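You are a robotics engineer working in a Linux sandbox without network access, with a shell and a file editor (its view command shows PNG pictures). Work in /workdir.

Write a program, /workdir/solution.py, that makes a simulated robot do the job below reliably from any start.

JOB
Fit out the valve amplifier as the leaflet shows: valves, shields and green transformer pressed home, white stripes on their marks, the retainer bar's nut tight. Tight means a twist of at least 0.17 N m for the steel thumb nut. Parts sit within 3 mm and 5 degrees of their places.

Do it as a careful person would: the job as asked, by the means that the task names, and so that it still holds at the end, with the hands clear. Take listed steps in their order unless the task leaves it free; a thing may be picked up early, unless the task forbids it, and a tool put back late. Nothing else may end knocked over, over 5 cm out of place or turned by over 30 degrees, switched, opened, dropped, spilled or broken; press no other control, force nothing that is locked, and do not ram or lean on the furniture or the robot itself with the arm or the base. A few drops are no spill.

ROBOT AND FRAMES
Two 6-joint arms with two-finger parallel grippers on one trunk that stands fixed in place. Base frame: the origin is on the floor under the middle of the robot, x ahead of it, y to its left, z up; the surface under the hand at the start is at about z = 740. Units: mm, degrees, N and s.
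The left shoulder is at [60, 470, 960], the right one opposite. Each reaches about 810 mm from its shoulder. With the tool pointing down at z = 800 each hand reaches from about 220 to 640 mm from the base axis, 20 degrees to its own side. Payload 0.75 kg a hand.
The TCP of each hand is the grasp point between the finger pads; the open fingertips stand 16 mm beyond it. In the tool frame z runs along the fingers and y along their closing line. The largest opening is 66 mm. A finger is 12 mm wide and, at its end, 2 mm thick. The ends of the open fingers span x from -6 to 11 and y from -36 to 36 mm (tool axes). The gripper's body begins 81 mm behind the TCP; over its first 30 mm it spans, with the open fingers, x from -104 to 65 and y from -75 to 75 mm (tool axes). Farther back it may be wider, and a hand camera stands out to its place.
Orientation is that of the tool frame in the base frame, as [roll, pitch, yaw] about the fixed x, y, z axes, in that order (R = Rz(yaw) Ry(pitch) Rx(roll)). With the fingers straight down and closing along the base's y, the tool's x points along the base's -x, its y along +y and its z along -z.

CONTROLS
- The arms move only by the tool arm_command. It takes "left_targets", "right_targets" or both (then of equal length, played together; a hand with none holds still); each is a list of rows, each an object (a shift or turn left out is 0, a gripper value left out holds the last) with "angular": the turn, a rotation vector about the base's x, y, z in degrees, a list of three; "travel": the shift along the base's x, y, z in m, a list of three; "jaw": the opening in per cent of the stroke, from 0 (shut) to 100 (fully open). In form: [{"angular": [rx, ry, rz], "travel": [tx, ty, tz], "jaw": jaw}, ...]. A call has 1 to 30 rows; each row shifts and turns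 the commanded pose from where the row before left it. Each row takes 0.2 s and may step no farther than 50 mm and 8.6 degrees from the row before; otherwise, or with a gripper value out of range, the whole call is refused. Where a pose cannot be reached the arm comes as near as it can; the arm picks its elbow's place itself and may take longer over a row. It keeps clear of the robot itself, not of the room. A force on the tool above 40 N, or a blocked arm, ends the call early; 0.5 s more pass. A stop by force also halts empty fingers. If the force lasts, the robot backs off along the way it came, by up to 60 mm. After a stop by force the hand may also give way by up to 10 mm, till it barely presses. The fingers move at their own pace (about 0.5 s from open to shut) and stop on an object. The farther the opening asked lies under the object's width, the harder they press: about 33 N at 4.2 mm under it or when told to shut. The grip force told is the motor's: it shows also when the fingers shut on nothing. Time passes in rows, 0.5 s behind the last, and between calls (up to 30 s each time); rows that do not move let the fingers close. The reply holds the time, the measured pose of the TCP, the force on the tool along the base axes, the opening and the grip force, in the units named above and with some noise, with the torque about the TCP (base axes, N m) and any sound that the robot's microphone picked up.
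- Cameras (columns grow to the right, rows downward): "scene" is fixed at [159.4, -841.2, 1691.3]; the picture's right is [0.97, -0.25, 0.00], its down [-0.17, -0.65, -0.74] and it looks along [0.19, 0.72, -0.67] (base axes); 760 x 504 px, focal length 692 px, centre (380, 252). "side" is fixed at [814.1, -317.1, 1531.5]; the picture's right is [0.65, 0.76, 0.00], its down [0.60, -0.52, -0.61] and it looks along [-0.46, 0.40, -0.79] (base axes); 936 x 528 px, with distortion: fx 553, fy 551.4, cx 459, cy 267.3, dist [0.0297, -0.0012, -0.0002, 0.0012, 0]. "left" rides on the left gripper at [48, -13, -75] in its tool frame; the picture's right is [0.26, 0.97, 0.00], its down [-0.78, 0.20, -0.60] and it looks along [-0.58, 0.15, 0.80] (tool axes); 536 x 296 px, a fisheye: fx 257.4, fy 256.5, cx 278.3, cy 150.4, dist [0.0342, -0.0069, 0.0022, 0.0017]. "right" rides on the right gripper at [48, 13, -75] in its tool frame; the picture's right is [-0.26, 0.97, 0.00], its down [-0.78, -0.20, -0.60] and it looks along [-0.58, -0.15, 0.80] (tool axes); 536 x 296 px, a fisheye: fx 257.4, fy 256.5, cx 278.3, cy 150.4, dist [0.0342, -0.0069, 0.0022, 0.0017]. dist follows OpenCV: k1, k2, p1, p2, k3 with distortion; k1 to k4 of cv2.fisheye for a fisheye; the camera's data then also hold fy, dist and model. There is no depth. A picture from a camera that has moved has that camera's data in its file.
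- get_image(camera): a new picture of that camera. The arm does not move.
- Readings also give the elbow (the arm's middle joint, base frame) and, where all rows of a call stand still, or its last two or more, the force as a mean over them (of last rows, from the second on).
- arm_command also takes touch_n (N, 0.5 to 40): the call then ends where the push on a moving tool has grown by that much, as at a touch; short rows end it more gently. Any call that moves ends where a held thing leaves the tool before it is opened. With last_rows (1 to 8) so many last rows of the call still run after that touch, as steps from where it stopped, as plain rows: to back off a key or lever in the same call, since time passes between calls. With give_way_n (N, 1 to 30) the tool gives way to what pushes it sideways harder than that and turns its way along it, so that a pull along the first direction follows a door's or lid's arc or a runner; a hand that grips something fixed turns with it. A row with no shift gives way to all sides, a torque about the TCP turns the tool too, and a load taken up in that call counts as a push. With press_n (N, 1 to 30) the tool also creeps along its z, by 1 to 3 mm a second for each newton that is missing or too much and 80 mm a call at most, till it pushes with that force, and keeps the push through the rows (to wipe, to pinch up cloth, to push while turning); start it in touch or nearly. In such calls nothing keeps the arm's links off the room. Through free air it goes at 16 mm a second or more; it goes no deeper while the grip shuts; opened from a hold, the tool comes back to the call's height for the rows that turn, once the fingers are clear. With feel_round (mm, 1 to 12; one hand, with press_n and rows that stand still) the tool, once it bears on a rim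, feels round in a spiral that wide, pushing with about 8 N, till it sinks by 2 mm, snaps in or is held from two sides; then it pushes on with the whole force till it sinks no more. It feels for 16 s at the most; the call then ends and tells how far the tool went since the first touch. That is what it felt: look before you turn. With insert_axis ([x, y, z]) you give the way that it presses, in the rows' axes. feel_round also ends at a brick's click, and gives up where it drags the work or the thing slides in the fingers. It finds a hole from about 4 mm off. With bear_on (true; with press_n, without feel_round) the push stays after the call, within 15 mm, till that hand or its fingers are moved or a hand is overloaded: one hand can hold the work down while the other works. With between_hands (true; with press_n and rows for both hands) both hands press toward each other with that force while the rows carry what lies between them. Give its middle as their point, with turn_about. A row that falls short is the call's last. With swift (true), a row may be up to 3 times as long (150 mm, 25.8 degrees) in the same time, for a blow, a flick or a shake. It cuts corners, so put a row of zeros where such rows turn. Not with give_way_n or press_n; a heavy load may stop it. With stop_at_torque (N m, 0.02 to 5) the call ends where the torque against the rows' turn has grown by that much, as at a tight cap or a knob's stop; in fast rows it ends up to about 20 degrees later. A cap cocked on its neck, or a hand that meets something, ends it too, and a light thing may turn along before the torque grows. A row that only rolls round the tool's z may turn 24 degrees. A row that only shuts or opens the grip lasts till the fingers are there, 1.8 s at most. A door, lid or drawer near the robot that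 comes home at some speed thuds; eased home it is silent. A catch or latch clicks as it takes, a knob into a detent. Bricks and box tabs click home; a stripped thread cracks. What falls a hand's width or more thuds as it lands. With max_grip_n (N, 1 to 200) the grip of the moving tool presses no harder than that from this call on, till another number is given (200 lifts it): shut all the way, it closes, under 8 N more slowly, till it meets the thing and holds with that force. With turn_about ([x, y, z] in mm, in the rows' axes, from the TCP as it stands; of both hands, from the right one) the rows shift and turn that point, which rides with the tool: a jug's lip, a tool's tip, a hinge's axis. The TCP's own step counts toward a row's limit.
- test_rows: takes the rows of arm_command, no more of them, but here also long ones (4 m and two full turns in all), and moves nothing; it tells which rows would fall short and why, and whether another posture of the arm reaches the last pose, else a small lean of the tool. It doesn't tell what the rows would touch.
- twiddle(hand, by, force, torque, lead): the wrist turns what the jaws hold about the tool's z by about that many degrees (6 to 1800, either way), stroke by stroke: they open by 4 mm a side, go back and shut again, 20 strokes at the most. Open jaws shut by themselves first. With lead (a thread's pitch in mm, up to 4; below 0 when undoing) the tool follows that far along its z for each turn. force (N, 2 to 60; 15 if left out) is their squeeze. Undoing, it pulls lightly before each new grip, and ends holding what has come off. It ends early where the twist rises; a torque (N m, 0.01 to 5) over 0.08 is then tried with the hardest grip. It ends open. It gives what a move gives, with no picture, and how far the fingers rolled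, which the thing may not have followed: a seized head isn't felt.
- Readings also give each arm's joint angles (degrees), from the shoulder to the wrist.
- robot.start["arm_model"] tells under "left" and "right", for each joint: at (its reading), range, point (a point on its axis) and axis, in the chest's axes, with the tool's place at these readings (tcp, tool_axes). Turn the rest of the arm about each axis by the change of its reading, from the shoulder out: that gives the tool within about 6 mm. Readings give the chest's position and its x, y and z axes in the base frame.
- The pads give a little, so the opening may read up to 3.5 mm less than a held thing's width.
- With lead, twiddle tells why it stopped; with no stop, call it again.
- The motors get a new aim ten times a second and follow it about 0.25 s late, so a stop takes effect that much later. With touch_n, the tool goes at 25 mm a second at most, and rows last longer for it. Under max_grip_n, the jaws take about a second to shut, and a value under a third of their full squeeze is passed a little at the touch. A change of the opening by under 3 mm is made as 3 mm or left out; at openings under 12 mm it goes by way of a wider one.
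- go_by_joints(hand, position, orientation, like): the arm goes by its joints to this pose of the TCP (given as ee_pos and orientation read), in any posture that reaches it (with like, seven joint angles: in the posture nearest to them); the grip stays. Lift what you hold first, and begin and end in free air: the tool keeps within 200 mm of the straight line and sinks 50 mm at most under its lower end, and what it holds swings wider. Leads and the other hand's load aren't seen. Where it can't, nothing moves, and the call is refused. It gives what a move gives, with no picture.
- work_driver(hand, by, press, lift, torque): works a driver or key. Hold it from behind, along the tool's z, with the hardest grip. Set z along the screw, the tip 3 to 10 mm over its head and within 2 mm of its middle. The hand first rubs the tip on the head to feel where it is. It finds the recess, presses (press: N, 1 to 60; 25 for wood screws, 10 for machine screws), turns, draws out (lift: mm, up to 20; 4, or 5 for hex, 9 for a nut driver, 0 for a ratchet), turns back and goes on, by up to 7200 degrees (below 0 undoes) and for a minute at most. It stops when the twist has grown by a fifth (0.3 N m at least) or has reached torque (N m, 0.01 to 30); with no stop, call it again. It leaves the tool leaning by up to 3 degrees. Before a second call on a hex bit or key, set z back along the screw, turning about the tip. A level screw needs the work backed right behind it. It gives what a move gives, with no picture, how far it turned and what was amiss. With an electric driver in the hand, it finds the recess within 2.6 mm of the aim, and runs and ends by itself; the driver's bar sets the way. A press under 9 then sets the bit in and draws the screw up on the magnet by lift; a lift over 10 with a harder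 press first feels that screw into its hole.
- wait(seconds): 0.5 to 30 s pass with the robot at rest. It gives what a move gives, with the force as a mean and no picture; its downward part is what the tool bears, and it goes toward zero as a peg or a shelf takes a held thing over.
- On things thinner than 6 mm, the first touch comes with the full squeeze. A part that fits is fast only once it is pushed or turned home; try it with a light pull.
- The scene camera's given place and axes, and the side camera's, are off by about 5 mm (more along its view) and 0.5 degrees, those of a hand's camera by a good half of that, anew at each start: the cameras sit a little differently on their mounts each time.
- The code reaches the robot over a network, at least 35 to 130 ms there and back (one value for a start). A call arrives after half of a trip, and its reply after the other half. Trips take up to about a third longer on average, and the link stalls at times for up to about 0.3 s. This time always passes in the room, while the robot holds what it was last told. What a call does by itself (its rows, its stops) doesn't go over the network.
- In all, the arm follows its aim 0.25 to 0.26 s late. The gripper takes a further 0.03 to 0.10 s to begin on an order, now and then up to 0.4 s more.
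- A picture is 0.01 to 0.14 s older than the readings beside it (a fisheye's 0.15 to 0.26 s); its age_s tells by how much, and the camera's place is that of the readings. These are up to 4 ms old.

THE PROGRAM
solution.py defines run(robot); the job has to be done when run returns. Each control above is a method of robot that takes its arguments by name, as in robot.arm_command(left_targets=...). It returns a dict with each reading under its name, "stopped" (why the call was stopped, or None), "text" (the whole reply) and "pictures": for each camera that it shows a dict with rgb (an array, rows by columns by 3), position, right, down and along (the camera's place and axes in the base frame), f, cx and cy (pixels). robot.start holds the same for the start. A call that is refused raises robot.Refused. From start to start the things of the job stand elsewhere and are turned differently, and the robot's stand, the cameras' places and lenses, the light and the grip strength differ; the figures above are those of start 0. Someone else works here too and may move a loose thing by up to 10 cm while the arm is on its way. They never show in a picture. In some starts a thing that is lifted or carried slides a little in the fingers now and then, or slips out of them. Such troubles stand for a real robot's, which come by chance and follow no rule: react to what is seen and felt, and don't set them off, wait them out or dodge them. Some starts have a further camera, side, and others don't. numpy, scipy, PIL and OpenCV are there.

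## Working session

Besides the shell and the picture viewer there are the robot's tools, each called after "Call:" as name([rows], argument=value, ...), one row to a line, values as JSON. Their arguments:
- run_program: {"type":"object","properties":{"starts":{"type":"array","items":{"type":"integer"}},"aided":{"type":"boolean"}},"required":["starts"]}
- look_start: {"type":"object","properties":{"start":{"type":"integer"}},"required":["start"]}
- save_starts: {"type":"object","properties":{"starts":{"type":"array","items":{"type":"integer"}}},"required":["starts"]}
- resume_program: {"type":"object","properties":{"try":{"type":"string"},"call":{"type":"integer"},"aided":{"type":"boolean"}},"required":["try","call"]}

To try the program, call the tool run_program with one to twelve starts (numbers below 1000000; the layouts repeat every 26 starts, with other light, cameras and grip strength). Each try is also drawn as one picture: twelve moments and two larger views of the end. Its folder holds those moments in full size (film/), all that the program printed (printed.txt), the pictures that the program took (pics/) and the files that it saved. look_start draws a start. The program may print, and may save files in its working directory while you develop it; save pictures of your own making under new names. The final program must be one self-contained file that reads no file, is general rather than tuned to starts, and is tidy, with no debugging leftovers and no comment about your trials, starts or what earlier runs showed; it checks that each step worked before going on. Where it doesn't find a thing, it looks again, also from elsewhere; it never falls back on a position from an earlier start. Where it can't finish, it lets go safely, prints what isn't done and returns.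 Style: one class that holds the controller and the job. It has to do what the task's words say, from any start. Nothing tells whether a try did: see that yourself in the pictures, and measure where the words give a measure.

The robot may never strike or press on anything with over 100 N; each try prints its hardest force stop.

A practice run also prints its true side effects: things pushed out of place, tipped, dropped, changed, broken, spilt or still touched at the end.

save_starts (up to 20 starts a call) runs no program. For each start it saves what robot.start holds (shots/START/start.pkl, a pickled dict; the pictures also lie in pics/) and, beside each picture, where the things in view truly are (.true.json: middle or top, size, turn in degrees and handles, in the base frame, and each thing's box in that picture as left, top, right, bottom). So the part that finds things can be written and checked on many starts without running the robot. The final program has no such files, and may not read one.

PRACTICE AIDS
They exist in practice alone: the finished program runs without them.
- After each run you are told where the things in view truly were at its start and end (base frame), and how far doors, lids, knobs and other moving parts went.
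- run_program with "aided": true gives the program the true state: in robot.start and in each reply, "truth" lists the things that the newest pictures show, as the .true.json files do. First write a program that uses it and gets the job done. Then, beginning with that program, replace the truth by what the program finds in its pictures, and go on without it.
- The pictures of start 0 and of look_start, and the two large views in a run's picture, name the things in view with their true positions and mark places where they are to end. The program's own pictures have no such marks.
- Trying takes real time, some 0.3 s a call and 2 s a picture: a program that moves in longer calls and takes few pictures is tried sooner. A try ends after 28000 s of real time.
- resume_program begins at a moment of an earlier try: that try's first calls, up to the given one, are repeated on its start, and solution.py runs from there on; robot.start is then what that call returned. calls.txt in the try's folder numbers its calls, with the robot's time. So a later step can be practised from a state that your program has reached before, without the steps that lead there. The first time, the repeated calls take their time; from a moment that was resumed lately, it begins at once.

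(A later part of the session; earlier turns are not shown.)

```bash
cd /workdir; ls src dev; wc -l src/*; cat src/00_head.py src/05_init.py
```

```text
dev:
V.pkl
V2.pkl
ba1.py
ba2.py
ba3.py
ba_amp.py
base.py
build.py
cam.py
cmdfit.py
cmdfit2.py
cmdfit3.py
e1.py
e10.py
e11.py
e12.py
e13.py
e14.py
e15.py
e16.py
e17.py
e18.py
e2.py
e3.py
e4.py
e5.py
e6.py
e7.py
e8.py
e9.py
ed.py
feas.py
feas2.py
fr.py
fr2.py
fr3.py
harness.py
lib.py
mont.py
ortho.py
plan_plot.py
plot.py
reach.py
sag.py
st.py
survey.py
survey.txt
sv.py
sweep.py
t1.py
t10.py
t11.py
t12.py
t13.py
t14.py
t15.py
t2.py
t3.py
t4.py
t5.py
t6.py
t7.py
t8.py
t9.py
t_amp.py
tips.py
tips2.py
tq.py
tr.py
tr2.py
tr3.py
tr4.py
v1.png
v2.png
views.py
vw.py

src:
00_head.py
05_init.py
10_arm.py
20_see.py
30_amp.py
35_parts.py
40_survey.py
50_plan.py
60_grasp.py
70_handle.py
75_fit.py
80_job.py
99_run.py
   145 src/00_head.py
    10 src/05_init.py
   292 src/10_arm.py
   157 src/20_see.py
   206 src/30_amp.py
   227 src/35_parts.py
   102 src/40_survey.py
    90 src/50_plan.py
   163 src/60_grasp.py
   226 src/70_handle.py
   216 src/75_fit.py
    93 src/80_job.py
     2 src/99_run.py
  1929 total
"""Fits out the valve amplifier with two soft arms and their hand cameras.

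Lengths are in mm, angles in degrees.  The arms are calibrated on the amplifier
itself, and all places are kept in that calibrated frame.
"""
import re
from types import SimpleNamespace as Record

import cv2
import numpy as np
from scipy import ndimage
from scipy.spatial.transform import Rotation

SIDES = ("left", "right")
UP = np.array([0.0, 0.0, 1.0])
TABLE = 740.0

# The arms: link lengths, joint ranges, friction band (half, degrees), stiffness (N m a degree),
# sag (degrees for each m of the hand's lever) and the middle of the pads in the tool frame.
UPPER_ARM, FOREARM, HAND, ELBOW_BEND = 305.94, 300.0, 200.0, 11.31
JOINT_LOW = np.array([-165.0, -95.0, 20.0, -160.0, 7.0, -163.0])
JOINT_HIGH = np.array([165.0, 69.3, 168.0, 160.0, 118.0, 163.0])
FRICTION = np.array([0.14, 1.07, 0.41, 0.17, 0.18, 0.17])
STIFFNESS = np.array([2.5, 2.6, 6.0, 0.6, 0.8, 0.5])
RUN_UP = np.array([0.6, 0.0, 0.0, 1.2, 1.2, 0.0])
FELT, SHOULDER_ZERO = np.array([False, True, True, False, False, False]), 0.3
SAG = np.array([0.0, 2.06, 0.57, 3.0, 2.6, 0.0])
PAD = np.array([3.0, 0.0, 6.0])
STROKE = 66.0
# The front and the top of the beam that carries the arms.
BEAM_FRONT, BEAM_TOP = 184.0, 840.0

# Outline of a fingertip as its camera sees it, in tool axes, y from the pad.
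FINGER_OUTLINE = np.array([[13.7, 14.45, -12.0], [7.7, 3.45, 16.0], [7.7, 0.0, 16.0], [-1.5, 0.0, 16.0], [-14.6, 3.6, -20.0]])
# Cross sections of a finger: z, x from and to, y from and to.
FINGER_SECTIONS = np.array([[16, -2, 10, 0, 2], [0, -8, 12, 1, 8], [-20, -17, 17, 3, 18], [-45, -27, 29, 5, 25], [-66, -20, 20, 6, 25]], float)
# The rest of the hand as boxes: x, y and z from and to.
HAND_BOXES = [(-20, 20, -76, 76, -95, -68), (-38, 20, -27, 27, -130, -95), (-112, -55, -30, 30, -130, -90), (-55, -38, -20, 20, -130, -105),
              (20, 62, -24, 24, -92, -70), (-30, 30, -30, 30, -215, -130)]

# The amplifier in its own frame: x along the rows of sockets, the marks point to -y.
DECK, DECK_HALF, RIM = 790.0, np.array([111.7, 74.5]), 802.0
SOCKETS = {"green": [(80.0, -41.0)], "large": [(74.0, 41.0), (0.0, 41.0)], "small": [(26.0, -41.0), (-26.0, -41.0), (-78.0, -41.0)]}
RINGS = {"green": (9.8, 17.5), "large": (9.8, 17.5), "small": (6.3, 11.7)}
POST, POST_SHOULDER, POST_TOP = (37.0, 41.0), 884.0, 905.0
PITCH, NUT_RUN, TIGHT = 1.0, 6.0, 0.28
MAINS, MAINS_HALF, MAINS_TOP = (-77.0, 41.0), (31.0, 28.0), 850.0

# The parts: radius, height, where the pads may take them (along the heading, above the foot),
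# how far along the fingers, and the height of the foot at home.
SHAPES = {
    "small": Record(radius=10.4, height=56.0, grips=[(0, 27), (0, 35), (0, 43)], depth=6.0, home=795.5),
    "large": Record(radius=16.5, height=95.0, grips=[(0, 44), (0, 59), (0, 74)], depth=6.0, home=791.5),
    "green": Record(radius=16.5, height=61.0, grips=[(0, 30), (0, 42), (0, 54)], depth=6.0, home=791.5),
    "shield": Record(radius=14.0, height=66.0, grips=[(0, 32), (0, 45), (0, 58)], depth=6.0, home=790.0),
    "bar": Record(radius=17.0, height=8.0, grips=[(-36, 5), (-45, 5), (36, 5)], depth=12.0, home=POST_SHOULDER),
    "nut": Record(radius=12.0, height=14.0, grips=[(0, 11.0)], depth=12.0, home=POST_SHOULDER + 8.0),
}
NAMES = {"small": "small valve", "large": "large valve", "green": "green transformer", "shield": "shield", "bar": "retainer bar", "nut": "thumb nut"}
COUNTS = {"green": 1, "large": 2, "small": 3, "shield": 3, "bar": 1, "nut": 1}
STAGES = {"green": 0, "large": 0, "small": 0, "shield": 1, "bar": 2, "nut": 3}
BAR_HALF, BAY_HALF = 56.0, 215.0
FIELD_LOW, FIELD_STEP, FIELD_SIZE = np.array([200.0, -640.0, TABLE]), 6.0, (100, 210, 28)
LEANS, TURN_STEP, OPENING = np.arange(-60.0, 76.0, 5.0), 7.5, 11.0
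TURNED = ("green", "large", "nut")


class Trouble(Exception):
    """A step did not work out; the message says which."""


def spin(axis, angle):
    """Rotation matrix about the x (0), y (1) or z (2) axis; angle may be an array."""
    angle = np.radians(angle)
    i, j = (axis + 1) % 3, (axis + 2) % 3
    matrix = np.zeros(np.shape(angle) + (3, 3))
    matrix[..., axis, axis] = 1.0
    matrix[..., i, i] = matrix[..., j, j] = np.cos(angle)
    matrix[..., j, i] = np.sin(angle)
    matrix[..., i, j] = -np.sin(angle)
    return matrix


def twist(vector):
    return cv2.Rodrigues(np.radians(np.asarray(vector, float)))[0]


def untwist(matrix):
    return Rotation.from_matrix(matrix).as_rotvec(degrees=True)


def attitude(heading, lean):
    """Tool axes with the fingers level with each other, pointing `lean` away from straight down."""
    return spin(2, heading) @ spin(1, -np.asarray(lean, float)) @ np.diag([-1.0, 1.0, -1.0])


def wrap(angle):
    return (angle + 180.0) % 360.0 - 180.0


def unit(vectors):
    return vectors / (np.linalg.norm(vectors, axis=-1, keepdims=True) + 1e-12)


def bearing(vector):
    return np.degrees(np.arctan2(vector[..., 1], vector[..., 0]))


def compass(angle):
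    angle = np.radians(angle)
    return np.stack([np.cos(angle), np.sin(angle), np.zeros_like(angle)], -1)


def rings(*circles, at=0.0):
    """Points on level circles, each given by its radius and height."""
    return np.vstack([radius * compass(np.arange(0.0, 360.0, 7.5)) + (at, 0.0, z) for radius, z in circles])


def slab(half_x, half_y, *heights):
    return np.array([(x, y, z) for x in (-half_x, half_x) for y in (-half_y, half_y) for z in heights])


# How the things look, as convex pieces: points, the layer that is higher inside, edge points, slack in mm.
LOOKS = {
    "small": [(rings((10.1, 43.5), (7.5, 49.5), (1.5, 53.0)), "-light", 20, 0.1), (rings((6.5, 17.0), (6.5, 43.0)), "-light", 24, 1.0)],
    "large": [(rings((16.5, 11.0), (16.5, 31.0)), "-light", 24, 0.1), (rings((9.5, 31.0), (9.5, 79.0)), "-light", 16, 2.0),
              (rings(*((15.5 * np.cos(a), 79.0 + 15.5 * np.sin(a)) for a in np.linspace(0.0, 1.5, 9))), "-light", 24, 0.1)],
    "green": [(rings((16.5, 11.0), (16.5, 61.0)), "green", 48, 0.1)],
    "shield": [(rings((13.8, 0.0), (13.8, 64.5), (12.3, 66.0)), "any", 32, 0.2), (rings((12.3, 66.0)), "any", 16, 0.2), (rings((5.65, 66.0)), "-light", 24, 0.0)],
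    "nut": [(rings((12.0, 4.0), (12.0, 14.0)), "any", 20, 0.3), (rings((11.7, 14.0)), "any", 16, 0.3), (rings((3.0, 14.0)), "-light", 16, 0.1)],
    "bar": [(slab(BAR_HALF, 17.0, 0.0, 8.0), "warm", 48, 0.1), (rings((13.0, 8.0), at=-37.0), "any", 12, 0.1),
            (rings((13.0, 8.0), at=37.0), "any", 12, 0.1), (rings((3.3, 8.0)), "-light", 8, 0.1)],
    "rack": [(slab(105.0, 55.0, 0.0, 22.0), "warm", 64, 0.5)],
}
# The stripes on the keyed parts: radii, heights, degrees to clear ground beside them, and how squarely they must be seen.
STRIPES = {"large": [(16.7, np.linspace(14.0, 28.0, 6), 13, 0.4), (16.0, np.linspace(48.0, 72.0, 6), 11, 0.9)],
           "green": [(16.7, np.linspace(20.0, 56.0, 6), 13, 0.4), (np.linspace(9.0, 14.0, 6), 61.0, 22, 0.35)]}
# What gives a thing away: the height of a spot on its axis, a layer, its least value there, and the step of the search.
TELLTALES = {"small": (33.0, "-light", 0.17, 2.5), "large": (22.0, "-light", 0.25, 3.0), "green": (40.0, "green", 0.25, 4.0),
             "shield": (66.0, "-light", 0.3, 2.5), "nut": (14.0, "-light", 0.2, 1.5), "bar": (8.0, "warm", 0.4, 4.0), "rack": (22.0, "warm", 0.55, 8.0)}


class Fitter:
    """The controller and the job."""

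    def __init__(self, robot):
        self.robot = robot
        self.arms = {side: self.make_arm(side) for side in SIDES}
        self.body, self.outlines = self.body_cloud(), {}
        self.amp, self.sightings = None, []
        self.middle, self.front, self.back = 0.0, 240.0, 700.0
        self.parts, self.fixtures, self.field = [], [], np.full(FIELD_SIZE, 99.0, np.float32)
        self.lost, self.rounds, self.sounds, self.failures = [], 0, [], {}
        self.take_readings(robot.start)
```

```bash
cd /workdir; cat src/10_arm.py
```

```text
    # ---------------------------------------------------------------- kinematics

    def make_arm(self, side):
        sign = -1.0 if side == "left" else 1.0
        return Record(side=side, sign=sign, shoulder=np.array([60.0, -470.0 * sign, 960.0]), error=np.zeros(15), mount=None, tips=[],
                      joints=None, aim=None, slid=np.zeros(6), gap=STROKE, holds=None, view=None, amp=None, grey=np.full(3, 140.0, np.float32))

    @staticmethod
    def forward(arm, joints):
        """Tool place and axes, and a point and the axis of each joint."""
        axes, place, points, directions = np.eye(3), arm.shoulder, [], []
        links = ((0, 0, 0), (60.0, 0, 300.0), (0, 0, FOREARM), (0, 0, 0), (0, 0, 0), (0, 0, HAND))
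        for angle, axis, link in zip(joints, (2, 1, 1, 2, 1, 2), links):
            sign = arm.sign if axis == 2 else 1.0
            points.append(place)
            directions.append(sign * axes[:, axis])
            axes = axes @ spin(axis, sign * angle)
            place = place + axes @ link
        return place, axes, np.array(points), np.array(directions)

    @staticmethod
    def inverse(arm, place, axes, near=None):
        """Joint angles for one tool pose or many, with the wrist turned as `near` has it, and the stretch."""
        wrist = place - axes[..., 2] * HAND - arm.shoulder
        stretch = np.linalg.norm(wrist, axis=-1)
        span = np.minimum(stretch, UPPER_ARM + FOREARM - 0.01)
        lift = np.degrees(np.arccos((UPPER_ARM ** 2 + span ** 2 - FOREARM ** 2) / (2 * UPPER_ARM * span)))
        bend = np.degrees(np.arccos((span ** 2 - UPPER_ARM ** 2 - FOREARM ** 2) / (2 * UPPER_ARM * FOREARM)))
        shoulder = np.degrees(np.arccos(wrist[..., 2] / stretch)) - lift - ELBOW_BEND
        elbow = bend + ELBOW_BEND
        rest = np.swapaxes(spin(2, bearing(wrist)) @ spin(1, shoulder + elbow), -1, -2) @ axes
        roll = arm.sign * bearing(rest[..., 2])
        pitch = np.degrees(np.arccos(np.clip(rest[..., 2, 2], -1, 1)))
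        turn = arm.sign * np.degrees(np.arctan2(rest[..., 2, 1], -rest[..., 2, 0]))
        flip = np.abs(wrap(roll - (0.0 if near is None else near[3]))) > (135.0 if near is None else 90.0)
        joints = [arm.sign * bearing(wrist), shoulder, elbow, wrap(roll + 180 * flip), np.where(flip, -pitch, pitch), wrap(turn + 180 * flip)]
        return np.stack(joints, -1), stretch

    def levers(self, arm, joints):
        """How far the weight of the hand bears on the shoulder, elbow and wrist, in m beyond the usual."""
        place, _, points, directions = self.forward(arm, joints)
        lever = -np.cross(directions, place - points)[:, 2] / 1000.0
        return lever[[1, 2, 4]] - (0.55, 0.35, 0.08)

    def offsets(self, arm, joints):
        """What the joints truly stand at, less what they read."""
        offsets = arm.error[:6].copy()
        offsets[[1, 2, 4]] += arm.error[6:9] * self.levers(arm, joints)
        return offsets

    def tool_pose(self, arm, joints=None):
        joints = arm.joints if joints is None else joints
        return self.forward(arm, joints + self.offsets(arm, joints))[:2]

    def joints_for(self, arm, place, axes, near=None):
        joints = self.inverse(arm, place, axes, near)[0]
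        return joints - self.offsets(arm, joints - arm.error[:6])

    # ---------------------------------------------------------------- motion

    def take_readings(self, reply):
        for arm in self.arms.values():
            read = np.delete(np.array(reply[arm.side + "_joint angles"], float), 2)
            axes = Rotation.from_euler("xyz", reply[arm.side + "_orientation"], degrees=True).as_matrix()
            fine = self.inverse(arm, np.array(reply[arm.side + "_ee_pos"], float), axes, read)[0]
            arm.joints = fine if np.abs(fine - read).max() < 2.0 else read
            arm.gap = reply[arm.side + "_gripper_width"]
            arm.aim = arm.joints if arm.aim is None else arm.aim
        self.reply = reply

    def commanded(self, arm, aim):
        """The pose to ask for, so that the joints aim at these angles in spite of their sag."""
        place, axes, points, directions = self.forward(arm, aim)
        sag = -SAG * np.cross(directions, place - 80.0 * axes[:, 2] - points)[:, 2] / 1000.0
        sag[1] -= 1.78 * np.cross(directions[1], points[2] - points[1])[2] / 1000.0
        return self.forward(arm, aim - sag)[:2]

    def send(self, arm, aims, jaw=None, rest=0, **options):
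        """Carries the motors' aim through these joint angles; tells why the arm stopped early, if so."""
        rows, aim = [], arm.aim
        before = self.commanded(arm, aim)
        for aim in aims:
            after = self.commanded(arm, aim)
            shift, turn = after[0] - before[0], untwist(after[1] @ before[1].T)
            parts = int(max(np.linalg.norm(shift) / 49.0, np.linalg.norm(turn) / 8.5)) + 1
            rows += [{"travel": (shift / parts / 1000.0).tolist(), "angular": (turn / parts).tolist()} for _ in range(parts)]
            before, arm.slid = after, np.zeros(6)
        rows += [{"travel": [0.0, 0.0, 0.0]} for _ in range(rest)]
        if jaw is not None:
            rows[0]["jaw"] = float(np.clip(100.0 * jaw / STROKE, 0.0, 100.0))
        for first in range(0, len(rows), 30):
            self.take_readings(self.robot.arm_command(**{arm.side + "_targets": rows[first:first + 30]}, **options))
            self.listen(arm)
            short = max(map(float, re.findall(r"short by ([\d.]+) mm", self.reply["text"])), default=0.0)
            if self.reply["stopped"] or short > 4.0:
                arm.aim = arm.joints
                return self.reply["stopped"] or "out of reach"
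        arm.aim = aim
        return None

    def listen(self, arm):
        """Notes the sounds of the last call; a pop casts doubt on the fitted parts that are near the hand."""
        heard = re.findall("snap|pop", " ".join(re.findall("heard.*", self.reply["text"])))
        self.sounds += heard
        if "pop" in heard:
            place, axes = self.tool_pose(arm)
            hand = place + np.vstack([self.finger_cloud(arm.gap), self.body, *([arm.holds.cloud] if arm.holds else [])]) @ axes.T
            gaps = [(self.distance(hand, [part.solid]).min(), part) for part in self.parts if part.home and part.kind not in ("bar", "nut")]
            self.suspect([part for gap, part in sorted(gaps, key=lambda entry: entry[0]) if gap < 14.0 and not self.cover_of(part)])

    @staticmethod
    def suspect(parts):
        """Has the first of these parts pressed again; the others follow if it turns out to be still in."""
        if parts:
            parts[0].home, parts[0].others = None, parts[1:]

    def cover_of(self, part):
        """The shield that stands over a small valve, if any."""
        return next((other for other in self.parts if other.kind == "shield" and part.kind == "small" and part.seat and other.seat == part.seat), None)

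    def follow(self, arm, path, **options):
        """Moves through these joint angles in free air, leading each joint by its friction."""
        self.feel_trail(arm)
        start = last = arm.joints
        lead = np.where((arm.slid != 0) & ~FELT, arm.slid, np.clip(arm.aim - start, -FRICTION, FRICTION))
        arm.aim, aims = np.where(FELT, arm.aim, start + lead), []
        for joints in path:
            moves = np.abs(joints - last) > (0.02, 0.06, 0.06, 0.06, 0.06, 0.1)
            lead = np.where(moves, np.sign(joints - last) * FRICTION, lead)
            last = np.where(moves, joints, last)
            aims.append(last + lead)
        stopped = self.send(arm, aims, **options)
        if stopped:
            raise Trouble(f"the {arm.side} arm was stopped: {stopped}")
        arm.slid = lead * ((np.abs(arm.joints - start) > 0.3) & (np.sign(arm.joints - start) == np.sign(lead)))

    def straight(self, arm, place, axes, step=20.0, start=None):
        """Joint angles along a straight line of the tool."""
        joints = arm.joints if start is None else start
        here, now = self.tool_pose(arm, joints)
        turn = untwist(axes @ now.T)
        count = int(max(np.linalg.norm(place - here) / step, np.linalg.norm(turn) / 6.0)) + 1
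        path = []
        for share in np.arange(1, count + 1) / count:
            joints = self.joints_for(arm, here + share * (place - here), twist(share * turn) @ now, joints)
            path.append(joints)
        return path

    def swing(self, arm, goal, start=None):
        """Joint angles from here to a goal, all joints together, easing in and out."""
        start = arm.joints if start is None else start
        way = np.linalg.norm(self.forward(arm, goal)[0] - self.forward(arm, start)[0])
        count = int(max(way / 35.0, np.max(np.abs(goal - start) / (5, 5, 7, 10, 7, 9)))) + 2
        shares = np.arange(1, count + 1) / count
        return [start + (goal - start) * share for share in shares - 0.06 * np.sin(2 * np.pi * shares)]

    def move(self, arm, place, axes, step=20.0, **options):
        self.follow(arm, self.straight(arm, place, axes, step), **options)

    def spot(self, arm, point=PAD):
        """Where a point of the tool frame is now."""
        place, axes = self.tool_pose(arm)
        return place + axes @ point

    def slopes(self, arm, spot):
        """How far a spot that rides with the hand goes for a degree of each joint."""
        _, _, points, directions = self.forward(arm, arm.joints + self.offsets(arm, arm.joints))
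        return np.radians(np.cross(directions, spot - points).T)

    def fine_change(self, arm, spot, shift):
        """Joint changes that shift a spot a little, with the sticky elbow held still."""
        slopes = self.slopes(arm, spot) * (1, 1, 0, 1, 1, 0)
        return np.linalg.solve(slopes.T @ slopes + np.diag([0.05, 0.05, 1, 0.2, 0.05, 1]), slopes.T @ shift)

    def settle(self, arm, point, goal, within=1.2, height=1.8):
        """Brings a point of the tool frame to rest near a goal in free air."""
        for attempt in range(5):
            place, axes = self.tool_pose(arm)
            miss = goal - place - axes @ point
            if np.hypot(*miss[:2]) < within + 0.2 * attempt and abs(miss[2]) < height + 0.2 * attempt:
                return
            if np.linalg.norm(miss) > 5.0:
                self.move(arm, place + miss, axes, 8.0, rest=2)
            else:
                self.follow(arm, [arm.joints + self.fine_change(arm, goal, miss * (0.8, 0.8, abs(miss[2]) > 0.7 * height))], rest=1)

    def aim_over(self, arm, point, goal):
        """Brings a point to where the shoulder alone leads it down to a goal; as the joints stick, each try takes a run-up."""
        aim = np.where(RUN_UP > 0, arm.joints + FRICTION, arm.aim)
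        for attempt in range(9):
            here = self.spot(arm, point)
            slopes = self.slopes(arm, here)
            level = np.eye(3) - np.outer(slopes[:, 1], UP) / slopes[2, 1]
            miss, slopes = level @ (goal - here), level @ slopes * (RUN_UP > 0)
            if np.linalg.norm(miss) < 0.6 + 0.07 * attempt:
                return
            change = np.linalg.solve(slopes.T @ slopes + np.diag([0.5, 1, 1, 0.2, 0.1, 1]), slopes.T @ miss)
            aim = aim + change * (0.5 if attempt else 0.8)
            self.send(arm, [aim - RUN_UP * share for share in (1.0, 0.5, 0.0)], rest=1)

    def set_jaw(self, arm, gap, rest=3):
        self.send(arm, [], jaw=gap, rest=rest)

    # ---------------------------------------------------------------- touch

    def strain(self, arm, spot, force):
        """How far the joints give when the arm pushes down on a spot with this force."""
        return np.degrees(self.slopes(arm, spot)).T @ (-UP * force) / 1000.0 / STIFFNESS

    def bearing_on(self, arm, spot, joints, force):
        """The aim at which the arm, held at these angles, pushes down on a spot with this force."""
        return joints + self.strain(arm, spot, force) + FRICTION * (0, 1, 0, 0, 0, 0)

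    def relax(self, arm, push=0.0):
        """Takes the strain off the arm, but for this share of the shoulder's friction, downward."""
        self.feel_trail(arm)
        aim = arm.joints + push * FRICTION * np.eye(6)[1]
        if np.abs(aim - arm.aim).max() > 0.1:
            self.send(arm, [aim], rest=1)

    def lower(self, arm, point, goal, axes):
        """Lets a point of the hand down to just over a goal in stages; tells whether nothing held it up."""
        while self.spot(arm, point)[2] > goal[2] + 5.0:
            stage = np.append(goal[:2], max(self.spot(arm, point)[2] - 15.0, goal[2] + 2.5))
            self.move(arm, stage - axes @ point, axes, 6.0, rest=2)
            if self.spot(arm, point)[2] > stage[2] + 5.0 and self.touch_down(arm, point, stage + 3.0 * UP) > 2.0:
                self.relax(arm)
                return False
        return True

    def feel_trail(self, arm):
        """Blends what their torques tell of the shoulder's and the elbow's aim into what is believed of it."""
        place, axes, points, directions = self.forward(arm, arm.joints)
        force = np.array(self.reply.get(arm.side + "_mean force") or self.reply[arm.side + "_force"], float)
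        torques = self.reply[arm.side + "_torque"] + np.cross(place - HAND * axes[:, 2] - points, force) / 1000.0
        news = arm.joints - np.sum(torques * directions, axis=1) / STIFFNESS - arm.aim
        bend = news[2] - 0.7 * np.clip(news[2], -0.4, 0.4)
        lift = news[1] + SHOULDER_ZERO + 0.5 * bend
        arm.aim = arm.aim + (0.0, 0.45 * np.clip(lift, -0.5, 0.5) + lift - np.clip(lift, -0.9, 0.9) - 0.5 * bend, bend, 0.0, 0.0, 0.0)

    def touch_down(self, arm, point, goal, steer=True):
        """Lets a point of the hand sink toward a goal with a light push at most; gives the height that is left."""
        step = 5.0
        for _ in range(12):
            here = self.spot(arm, point)
            if here[2] < goal[2] + 0.5:
                break
            self.feel_trail(arm)
            if steer:
                change = self.fine_change(arm, here, np.append(np.clip(goal - here, -1.5, 1.5)[:2], -step))
            else:
                change = np.eye(6)[1] * step / -self.slopes(arm, here)[2, 1]
            self.send(arm, [np.where(np.abs(change) > 0.02, arm.joints + change + np.sign(change) * FRICTION, arm.aim)], rest=2)
            if here[2] - self.spot(arm, point)[2] > 0.8:
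                step = 5.0
            elif step > 5.0:
                break
            else:
                step = 9.0
        return self.spot(arm, point)[2] - goal[2]

    def seek(self, arm, point, goal, widest):
        """Slides a lightly pressed point round a goal in a widening spiral; tells whether it dropped."""
        here = self.spot(arm, point)
        base, bias = arm.joints + self.fine_change(arm, here, (goal - here) * (1, 1, 0) - 2.0 * UP), np.zeros(3)
        for first in range(1, int(10 * widest) - 8, 4):
            steps = np.arange(first, first + 4.0)
            spots = (0.8 + 0.1 * steps)[:, None] * compass(30.0 * steps)
            changes = [self.fine_change(arm, here, spot + bias) for spot in spots]
            self.send(arm, [self.bearing_on(arm, here, base + change + 0.8 * np.sign(change) * FRICTION * (1, 0, 0, 1, 1, 0), 2.0) for change in changes])
            if self.spot(arm, point)[2] < here[2] - 2.0:
                return True
            bias = np.clip(bias + 0.4 * (goal + spots[-1] - self.spot(arm, point)) * (1, 1, 0), -3.0, 3.0)
        return False

    def land(self, arm, point, mouth, depth, widest=3.5):
        """Sets a point of the held part down at a mouth and feels for it; gives how far the point has sunk in."""
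        self.aim_over(arm, point, mouth)
        self.touch_down(arm, point, mouth - 3.5 * UP, False)
        if self.spot(arm, point)[2] < mouth[2] - 3.0 or self.seek(arm, point, mouth, widest):
            self.touch_down(arm, point, np.append(self.spot(arm, point)[:2], mouth[2] - depth))
        return mouth[2] - self.spot(arm, point)[2]

    def press(self, arm, point, home):
        """Pushes straight down ever harder, till there is a sound or no more is allowed; tells whether it snapped."""
        base, self.sounds = arm.joints, []
        for force in (6.0, 10.0, 13.0, 16.0, 19.0, 22.0, 25.0, 28.0):
            stopped = self.send(arm, [self.bearing_on(arm, home, base, force)], rest=2)
            miss = self.spot(arm, point) - home
            if self.sounds or stopped or miss[2] < -7.0 or np.hypot(*miss[:2]) > 7.0:
                break
        return "snap" in self.sounds
```

```bash
cd /workdir; cat src/50_plan.py src/60_grasp.py
```

```text
    # ---------------------------------------------------------------- keeping clear

    @staticmethod
    def finger_cloud(gap):
        """Points on the outline of both fingers in the tool frame."""
        points = []
        for z in (16, 11, 5, -2, -10, -19, -28, -37, -46, -56, -66):
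            x0, x1, y0, y1 = (np.interp(-z, -FINGER_SECTIONS[:, 0], column) for column in FINGER_SECTIONS.T[1:])
            points += [(x, gap / 2 + y, z) for x in np.linspace(x0, x1, int((x1 - x0) / 11) + 2) for y in (y0, y1)]
        return np.vstack([points, np.array(points) * (1, -1, 1)])

    @staticmethod
    def body_cloud():
        """Points on the faces of the hand's body in the tool frame."""
        points = []
        for box in HAND_BOXES:
            low, high = np.array(box[::2], float), np.array(box[1::2], float)
            grid = np.stack(np.meshgrid(*(np.linspace(a, b, int((b - a) / 21) + 2) for a, b in zip(low, high))), -1).reshape(-1, 3)
            points.append(grid[np.any((grid == low) | (grid == high), axis=1)])
        return np.vstack(points)

    def solids(self, *without):
        """All that stands on the bench, as rows for `distance`."""
        rows = [part.solid for part in self.parts if not any(part is other for other in without)]
        return np.vstack([self.amp_solids(), *self.fixtures, *rows])

    def room(self, points, solids):
        """Free room round each point: to the solids, the bench, the beam before it and the leaflets behind it."""
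        behind = (self.back + 0.4 * (points[..., 2] - TABLE) - points[..., 0]) / 1.08
        beam = np.maximum(points[..., 0] - BEAM_FRONT, points[..., 2] - BEAM_TOP)
        room = np.minimum(np.minimum(points[..., 2] - TABLE + 3.0, np.minimum(behind, beam)), np.minimum(self.beside(points), 40.0))
        low = points[..., 2] < solids[:, 6].max() + 40.0
        if low.any():
            spots = points[low]
            gaps = np.maximum(np.maximum(spots[:, :2].min(0) - solids[:, :2], solids[:, :2] - spots[:, :2].max(0)), 0.0)
            near = np.linalg.norm(gaps, axis=1) - np.hypot(solids[:, 3], solids[:, 4]) - solids[:, 5] < 40.0
            room[low] = np.minimum(room[low], self.distance(spots, solids[near]))
        return room

    def clearance(self, arm, places, axes, gap, solids, load=None):
        """Least free room of the fingers, a load, the hand and the forearm at each of these poses."""
        fingers = self.finger_cloud(gap)
        cloud = np.vstack([fingers, np.zeros((0, 3)) if load is None else load, self.body])
        margins = np.where(np.arange(len(cloud)) < len(cloud) - len(self.body), 0.0, 6.0)
        room = self.room((places[..., None, :] + cloud @ np.swapaxes(axes, -1, -2)).astype(np.float32), solids) - margins
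        wrist = places - axes[..., 2] * HAND
        forearm = wrist[..., None, :] + unit(arm.shoulder + 330.0 * UP - wrist)[..., None, :] * np.array([[20.0], [50.0], [85.0]])
        return np.minimum(room.min(-1), self.room(forearm - 32.0 * UP, solids).min(-1) - 15.0)

    def path_clearance(self, arm, path):
        """Clearance along a path of joint angles, with what the hand holds."""
        path = np.array([arm.joints, *path])
        fine = [a + (b - a) * share for a, b in zip(path, path[1:]) for share in (0.34, 0.67, 1.0)]
        places, axes = (np.array(column) for column in zip(*(self.tool_pose(arm, joints) for joints in [path[0], *fine])))
        return self.clearance(arm, places, axes, arm.gap, self.solids(arm.holds), arm.holds and arm.holds.cloud)

    def raised(self, arm, joints, height, stretch=580.0):
        """The same attitude with the tool no lower than this, drawn toward the shoulder as far as the reach asks."""
        place, axes = self.tool_pose(arm, joints)
        place = place + UP * max(height - place[2], 0.0)
        stretch = max(stretch, self.inverse(arm, *self.tool_pose(arm, joints))[1] + 0.5)
        while self.inverse(arm, place, axes)[1] > stretch:
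            place = place + 2.0 * unit((arm.shoulder - place) * (1, 1, 0))
        return place, axes

    def travel(self, arm, goal, rest=0):
        """Goes to these joint angles by the lowest way that keeps clear."""
        for other in self.arms.values():
            if other is not arm and -other.sign * self.tool_pose(other)[0][1] < 400.0:
                self.retire(other)
        best = (-np.inf, None)
        for height in (0.0, 860.0, 900.0, 935.0, 970.0, 1010.0, 1050.0):
            rise = self.straight(arm, *self.raised(arm, arm.joints, height), 30.0)
            fall = self.straight(arm, *self.raised(arm, goal, height), 30.0, goal)[::-1] + [goal]
            path = rise + self.swing(arm, fall[0], rise[-1]) + fall[1:]
            path = [joints for before, joints in zip([arm.joints] + path, path) if np.abs(joints - before).max() > 1e-3] or [goal]
            room = self.path_clearance(arm, path)
            steps = np.arange(len(room))
            wanted = np.minimum(np.minimum(room[0] - 1.0 + 0.6 * steps, room[-1] - 1.0 + 0.6 * steps[::-1]), 16.0)
            best = max(best, (np.min(room - wanted), path), key=lambda entry: entry[0])
            if best[0] >= 0.0:
                break
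        if best[0] < -10.0:
            raise Trouble(f"the {arm.side} arm finds no free way")
        self.follow(arm, best[1], rest=rest)

    def retire(self, arm):
        self.move(arm, *self.raised(arm, arm.joints, 1000.0), 35.0)
        self.park(arm)

    # ---------------------------------------------------------------- choosing grips

    @staticmethod
    def solid_of(kind, foot, frame):
        shape = SHAPES[kind]
        middle = foot + frame[:, 2] * shape.height / 2
        if kind == "bar":
            return np.array([*middle[:2], bearing(frame[:, 0]), BAR_HALF, shape.radius, 0.0, middle[2] + 4 + BAR_HALF * abs(frame[2, 0])])
        slant = np.hypot(*frame[:2, 2])
        top = middle[2] + abs(frame[2, 2]) * shape.height / 2 + slant * shape.radius
        return np.array([*middle[:2], bearing(frame[:, 2]), slant * max(shape.height - 1.4 * shape.radius, 0.0) / 2, 0.0, shape.radius, top])

    @staticmethod
    def cloud_of(kind):
        """Points on a part's surface in its own frame."""
        shape = SHAPES[kind]
        if kind == "bar":
            return np.array([(x, y, 0.0) for x in np.linspace(-BAR_HALF, BAR_HALF, 9) for y in (-shape.radius, 0.0, shape.radius)])
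        return np.vstack([shape.radius * compass(np.arange(0.0, 360.0, 45.0)) + z * UP for z in np.linspace(0.0, shape.height, 5)])

    def rate(self, arm, kind, foot, frame, places, axes, solids):
        """How well tool poses suit for holding a part where it stands: mm of free room, less some drawbacks."""
        joints, stretch = self.inverse(arm, places, axes)
        stretch = np.maximum(stretch, self.inverse(arm, places + 60.0 * UP, axes)[1] - 4.0)
        usable = (stretch < 599.0) & (joints[..., 4] > 9.0) & (axes[..., 2, 2] < -0.2) & (np.abs(axes[..., 2, 1]) < 0.7)
        joints = joints - arm.error[:6]
        usable &= np.all((joints > JOINT_LOW) & (joints < JOINT_HIGH), axis=-1)
        merit = np.full(usable.shape, -99.0)
        if usable.any():
            room = self.clearance(arm, places[usable], axes[usable], 2.0 * SHAPES[kind].radius + OPENING, solids)
            body = places[usable][:, None] + self.body @ np.swapaxes(axes[usable], -1, -2)
            room = np.minimum(room, self.distance(body.astype(np.float32), [self.solid_of(kind, foot, frame)]).min(-1) - 3.0)
            merit[usable] = np.minimum(room, 9.0 + 0.1 * room)
        merit -= 0.1 * np.maximum(stretch - 570.0, 0.0) + 0.3 * np.maximum(joints[..., 1] - 62.0, 0.0) + 0.1 * np.maximum(28.0 - joints[..., 4], 0.0)
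        return merit - 0.01 * np.maximum(np.abs(joints[..., 5]) - 90.0, 0.0) - 6.0 * np.abs(axes[..., 2, 1])

    def grip_tables(self, kind, foot, frame, solids, depth=None):
        """For each arm the tool poses round a part, by grip, lean and turn, and how well each one suits."""
        shape = SHAPES[kind]
        turned = frame @ spin(2, np.arange(0.0, 360.0, 180.0 if kind == "bar" else TURN_STEP))
        spots = np.array([(along, 0.0, height) for along, height in shape.grips])
        axes = np.broadcast_to(turned @ attitude(0.0, LEANS)[:, None], (len(spots), len(LEANS), len(turned), 3, 3))
        places = foot + np.einsum("tij,gj->gti", turned, spots)[:, None] - axes @ (PAD[0], 0.0, depth or shape.depth)
        unseen = np.maximum((spots[:, 2:] - 5.0) * np.sin(np.radians(LEANS)) - 34.0, 0.0)
        drawback = (np.interp(LEANS, (-60.0, -5.0, 15.0, 40.0, 75.0), (4.0, 0.4, 0.0, 0.5, 2.6)) + 0.12 * unseen + 0.5 * np.arange(len(spots))[:, None])[..., None]
        return [Record(arm=arm, places=places, axes=axes, merit=self.rate(arm, kind, foot, frame, places, axes, solids) - drawback)
                for arm in self.arms.values()]

    @staticmethod
    def depth_for(part):
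        """How far along the fingers a part is taken: one that lies needs the very tips."""
        return 10.5 if part.kind == "small" and part.frame[2, 2] < 0.7 else SHAPES[part.kind].depth

    def tables_of(self, part, *more):
        """The grips on a part where it is; those that were tried in vain count less."""
        tables = self.grip_tables(part.kind, part.foot, part.frame, np.vstack([self.solids(part), *more]), self.depth_for(part))
        for table in tables:
            for arm, axes in part.tried:
                table.merit -= 2.0 * (arm is table.arm) * (np.sum(table.axes * axes, axis=(-1, -2)) > 2.8)
        return tables

    @staticmethod
    def with_leeway(merit):
        """The merit of poses from which the hand also has to go round the part."""
        near, far = (ndimage.minimum_filter1d(np.maximum(merit, floor), size, mode="wrap") for floor, size in ((-6.0, 5), (0.0, 11)))
        return np.minimum(merit, 0.75 * near + 0.25 * far + 1.0)

    def best_move(self, part, sources, targets, turning=False):
        """The best grip with which one hand can both take a part and put it, with its stripe nearest to the mark."""
        moves = []
        for source, target in zip(sources, targets):
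            taking, putting = source.merit[..., None], (self.with_leeway(target.merit) if turning else target.merit)[..., None, :]
            merit = 0.9 * np.minimum(taking, putting) + 0.1 * np.maximum(taking, putting)
            if turning and np.isfinite(part.doubt):
                turns = np.arange(0.0, 360.0, TURN_STEP)
                merit = merit - 0.012 * np.abs(wrap(turns[:, None] - turns))
            index = np.unravel_index(merit.argmax(), merit.shape)
            moves.append(Record(part=part, merit=merit[index], arm=source.arm, place=source.places[index[:3]], axes=source.axes[index[:3]], aside=None))
        return max(moves, key=lambda move: move.merit)

    def grip_in_place(self, part):
        tables = self.tables_of(part)
        for table in tables if part.kind in TURNED else ():
            table.merit = self.with_leeway(table.merit)
        return self.best_move(part, tables, tables)

    def free_spots(self, part, count=5):
        """Some places on the bench, apart from each other, that are clear and easy to reach."""
        cells = self.grid(np.arange(self.front + 35.0, 560.0, 10.0), self.middle + np.arange(-190.0, 191.0, 10.0), TABLE).reshape(-1, 3)
        solids, size = self.solids(), BAR_HALF if part.kind == "bar" else SHAPES[part.kind].radius
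        room = np.minimum(self.distance(cells + 5.0 * UP, solids), self.beside(cells + 12.0 * UP)) - size
        far = np.max([np.linalg.norm((cells - arm.shoulder)[:, :2], axis=1) for arm in self.arms.values()], axis=0)
        score, spots = np.where(room > 14.0, np.minimum(room, 45.0) - 0.12 * np.maximum(far - 560.0, 0.0), -np.inf), []
        while len(spots) < count and np.isfinite(score.max()):
            spots.append(cells[score.argmax()])
            score[np.linalg.norm(cells - spots[-1], axis=1) < 70.0] = -np.inf
        return spots

    def move_aside(self, part, sources, targets=None, more=()):
        """The best move of a part to a free spot from which it can go on to its targets, or be taken at all."""
        best = Record(merit=-99.0)
        solids = np.vstack([self.solids(part), *more])
        for spot in self.free_spots(part):
            for yaw in range(0, 180, 30) if part.kind == "bar" else [0]:
                tables = self.grip_tables(part.kind, spot, spin(2, yaw), solids)
                depth = self.depth_for(part)
                arrivals = tables if depth == SHAPES[part.kind].depth else self.grip_tables(part.kind, spot, spin(2, yaw), solids, depth)
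                move = self.best_move(part, sources, arrivals)
                onward = self.best_move(part, tables, targets or tables, part.kind in TURNED and targets is not None).merit
                move.merit, move.aside = 0.9 * min(move.merit, onward) + 0.1 * max(move.merit, onward), (spot, spin(2, yaw))
                best = max(best, move, key=lambda move: move.merit)
        return best

    def home_pose(self, kind, spot, amp=None):
        """Foot and axes of a part at home, its stripe along the first axis."""
        amp = amp or self.amp
        return self.on_amp(*spot, SHAPES[kind].home, amp), amp[1] @ spin(2, -90.0 * (kind in STRIPES))

    def home_solid(self, kind, spot):
        return self.solid_of(kind, *self.home_pose(kind, spot))

    def in_order(self, steps, before=()):
        """Sorts steps so that each leaves the hands room for the later ones."""
        def ease(step):
            solids = np.vstack([self.amp_solids(), *(self.home_solid(*other) for other in [*before, *steps] if other != step)])
            merits = [table.merit for table in self.grip_tables(step[0], *self.home_pose(*step), solids)]
            return max((self.with_leeway(merit) if step[0] in TURNED else merit).max() for merit in merits)

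        steps, order = list(steps), []
        while steps:
            order.insert(0, max(steps, key=ease))
            steps.remove(order[0])
        return order

    def loose(self, kind=None):
        return [part for part in self.parts if part.seat is None and kind in (None, part.kind)]

    def next_move(self, kind, spot):
        """What to carry next toward filling a place: the part itself, or something that has to be set aside first."""
        for part in self.parts:
            if part.kind == kind and part.seat == spot:
                shield = self.cover_of(part)
                return self.move_aside(shield, self.tables_of(shield)) if shield else self.grip_in_place(part)
        if not self.loose(kind):
            raise Trouble("it is not to be seen")
        options, filled = [], self.home_solid(kind, spot)
        for part in self.loose(kind):
            sources, solids = self.tables_of(part), self.solids(part)
            targets = self.grip_tables(kind, *self.home_pose(kind, spot), solids, self.depth_for(part))
            move = self.best_move(part, sources, targets, kind in TURNED)
            if move.merit < 5.0 and part.moves < 3:
                aside = self.move_aside(part, sources, self.grip_tables(kind, *self.home_pose(kind, spot), solids))
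                move = aside if aside.merit > move.merit + 1.5 else move
            options.append(move)
        move = max(options, key=lambda move: min(move.merit, 6.0) + 0.01 * move.part.foot[0] - 1.5 * (move.aside is not None) - 0.7 * move.part.misses)
        for part in self.loose():
            if part is not move.part and move.aside is None and part.moves < 2:
                later = max(table.merit.max() for table in self.tables_of(part, filled))
                if later < 4.0:
                    aside = self.move_aside(part, self.tables_of(part), None, [filled])
                    move = aside if aside.merit > max(later + 2.0, -2.0) else move
        return move
```

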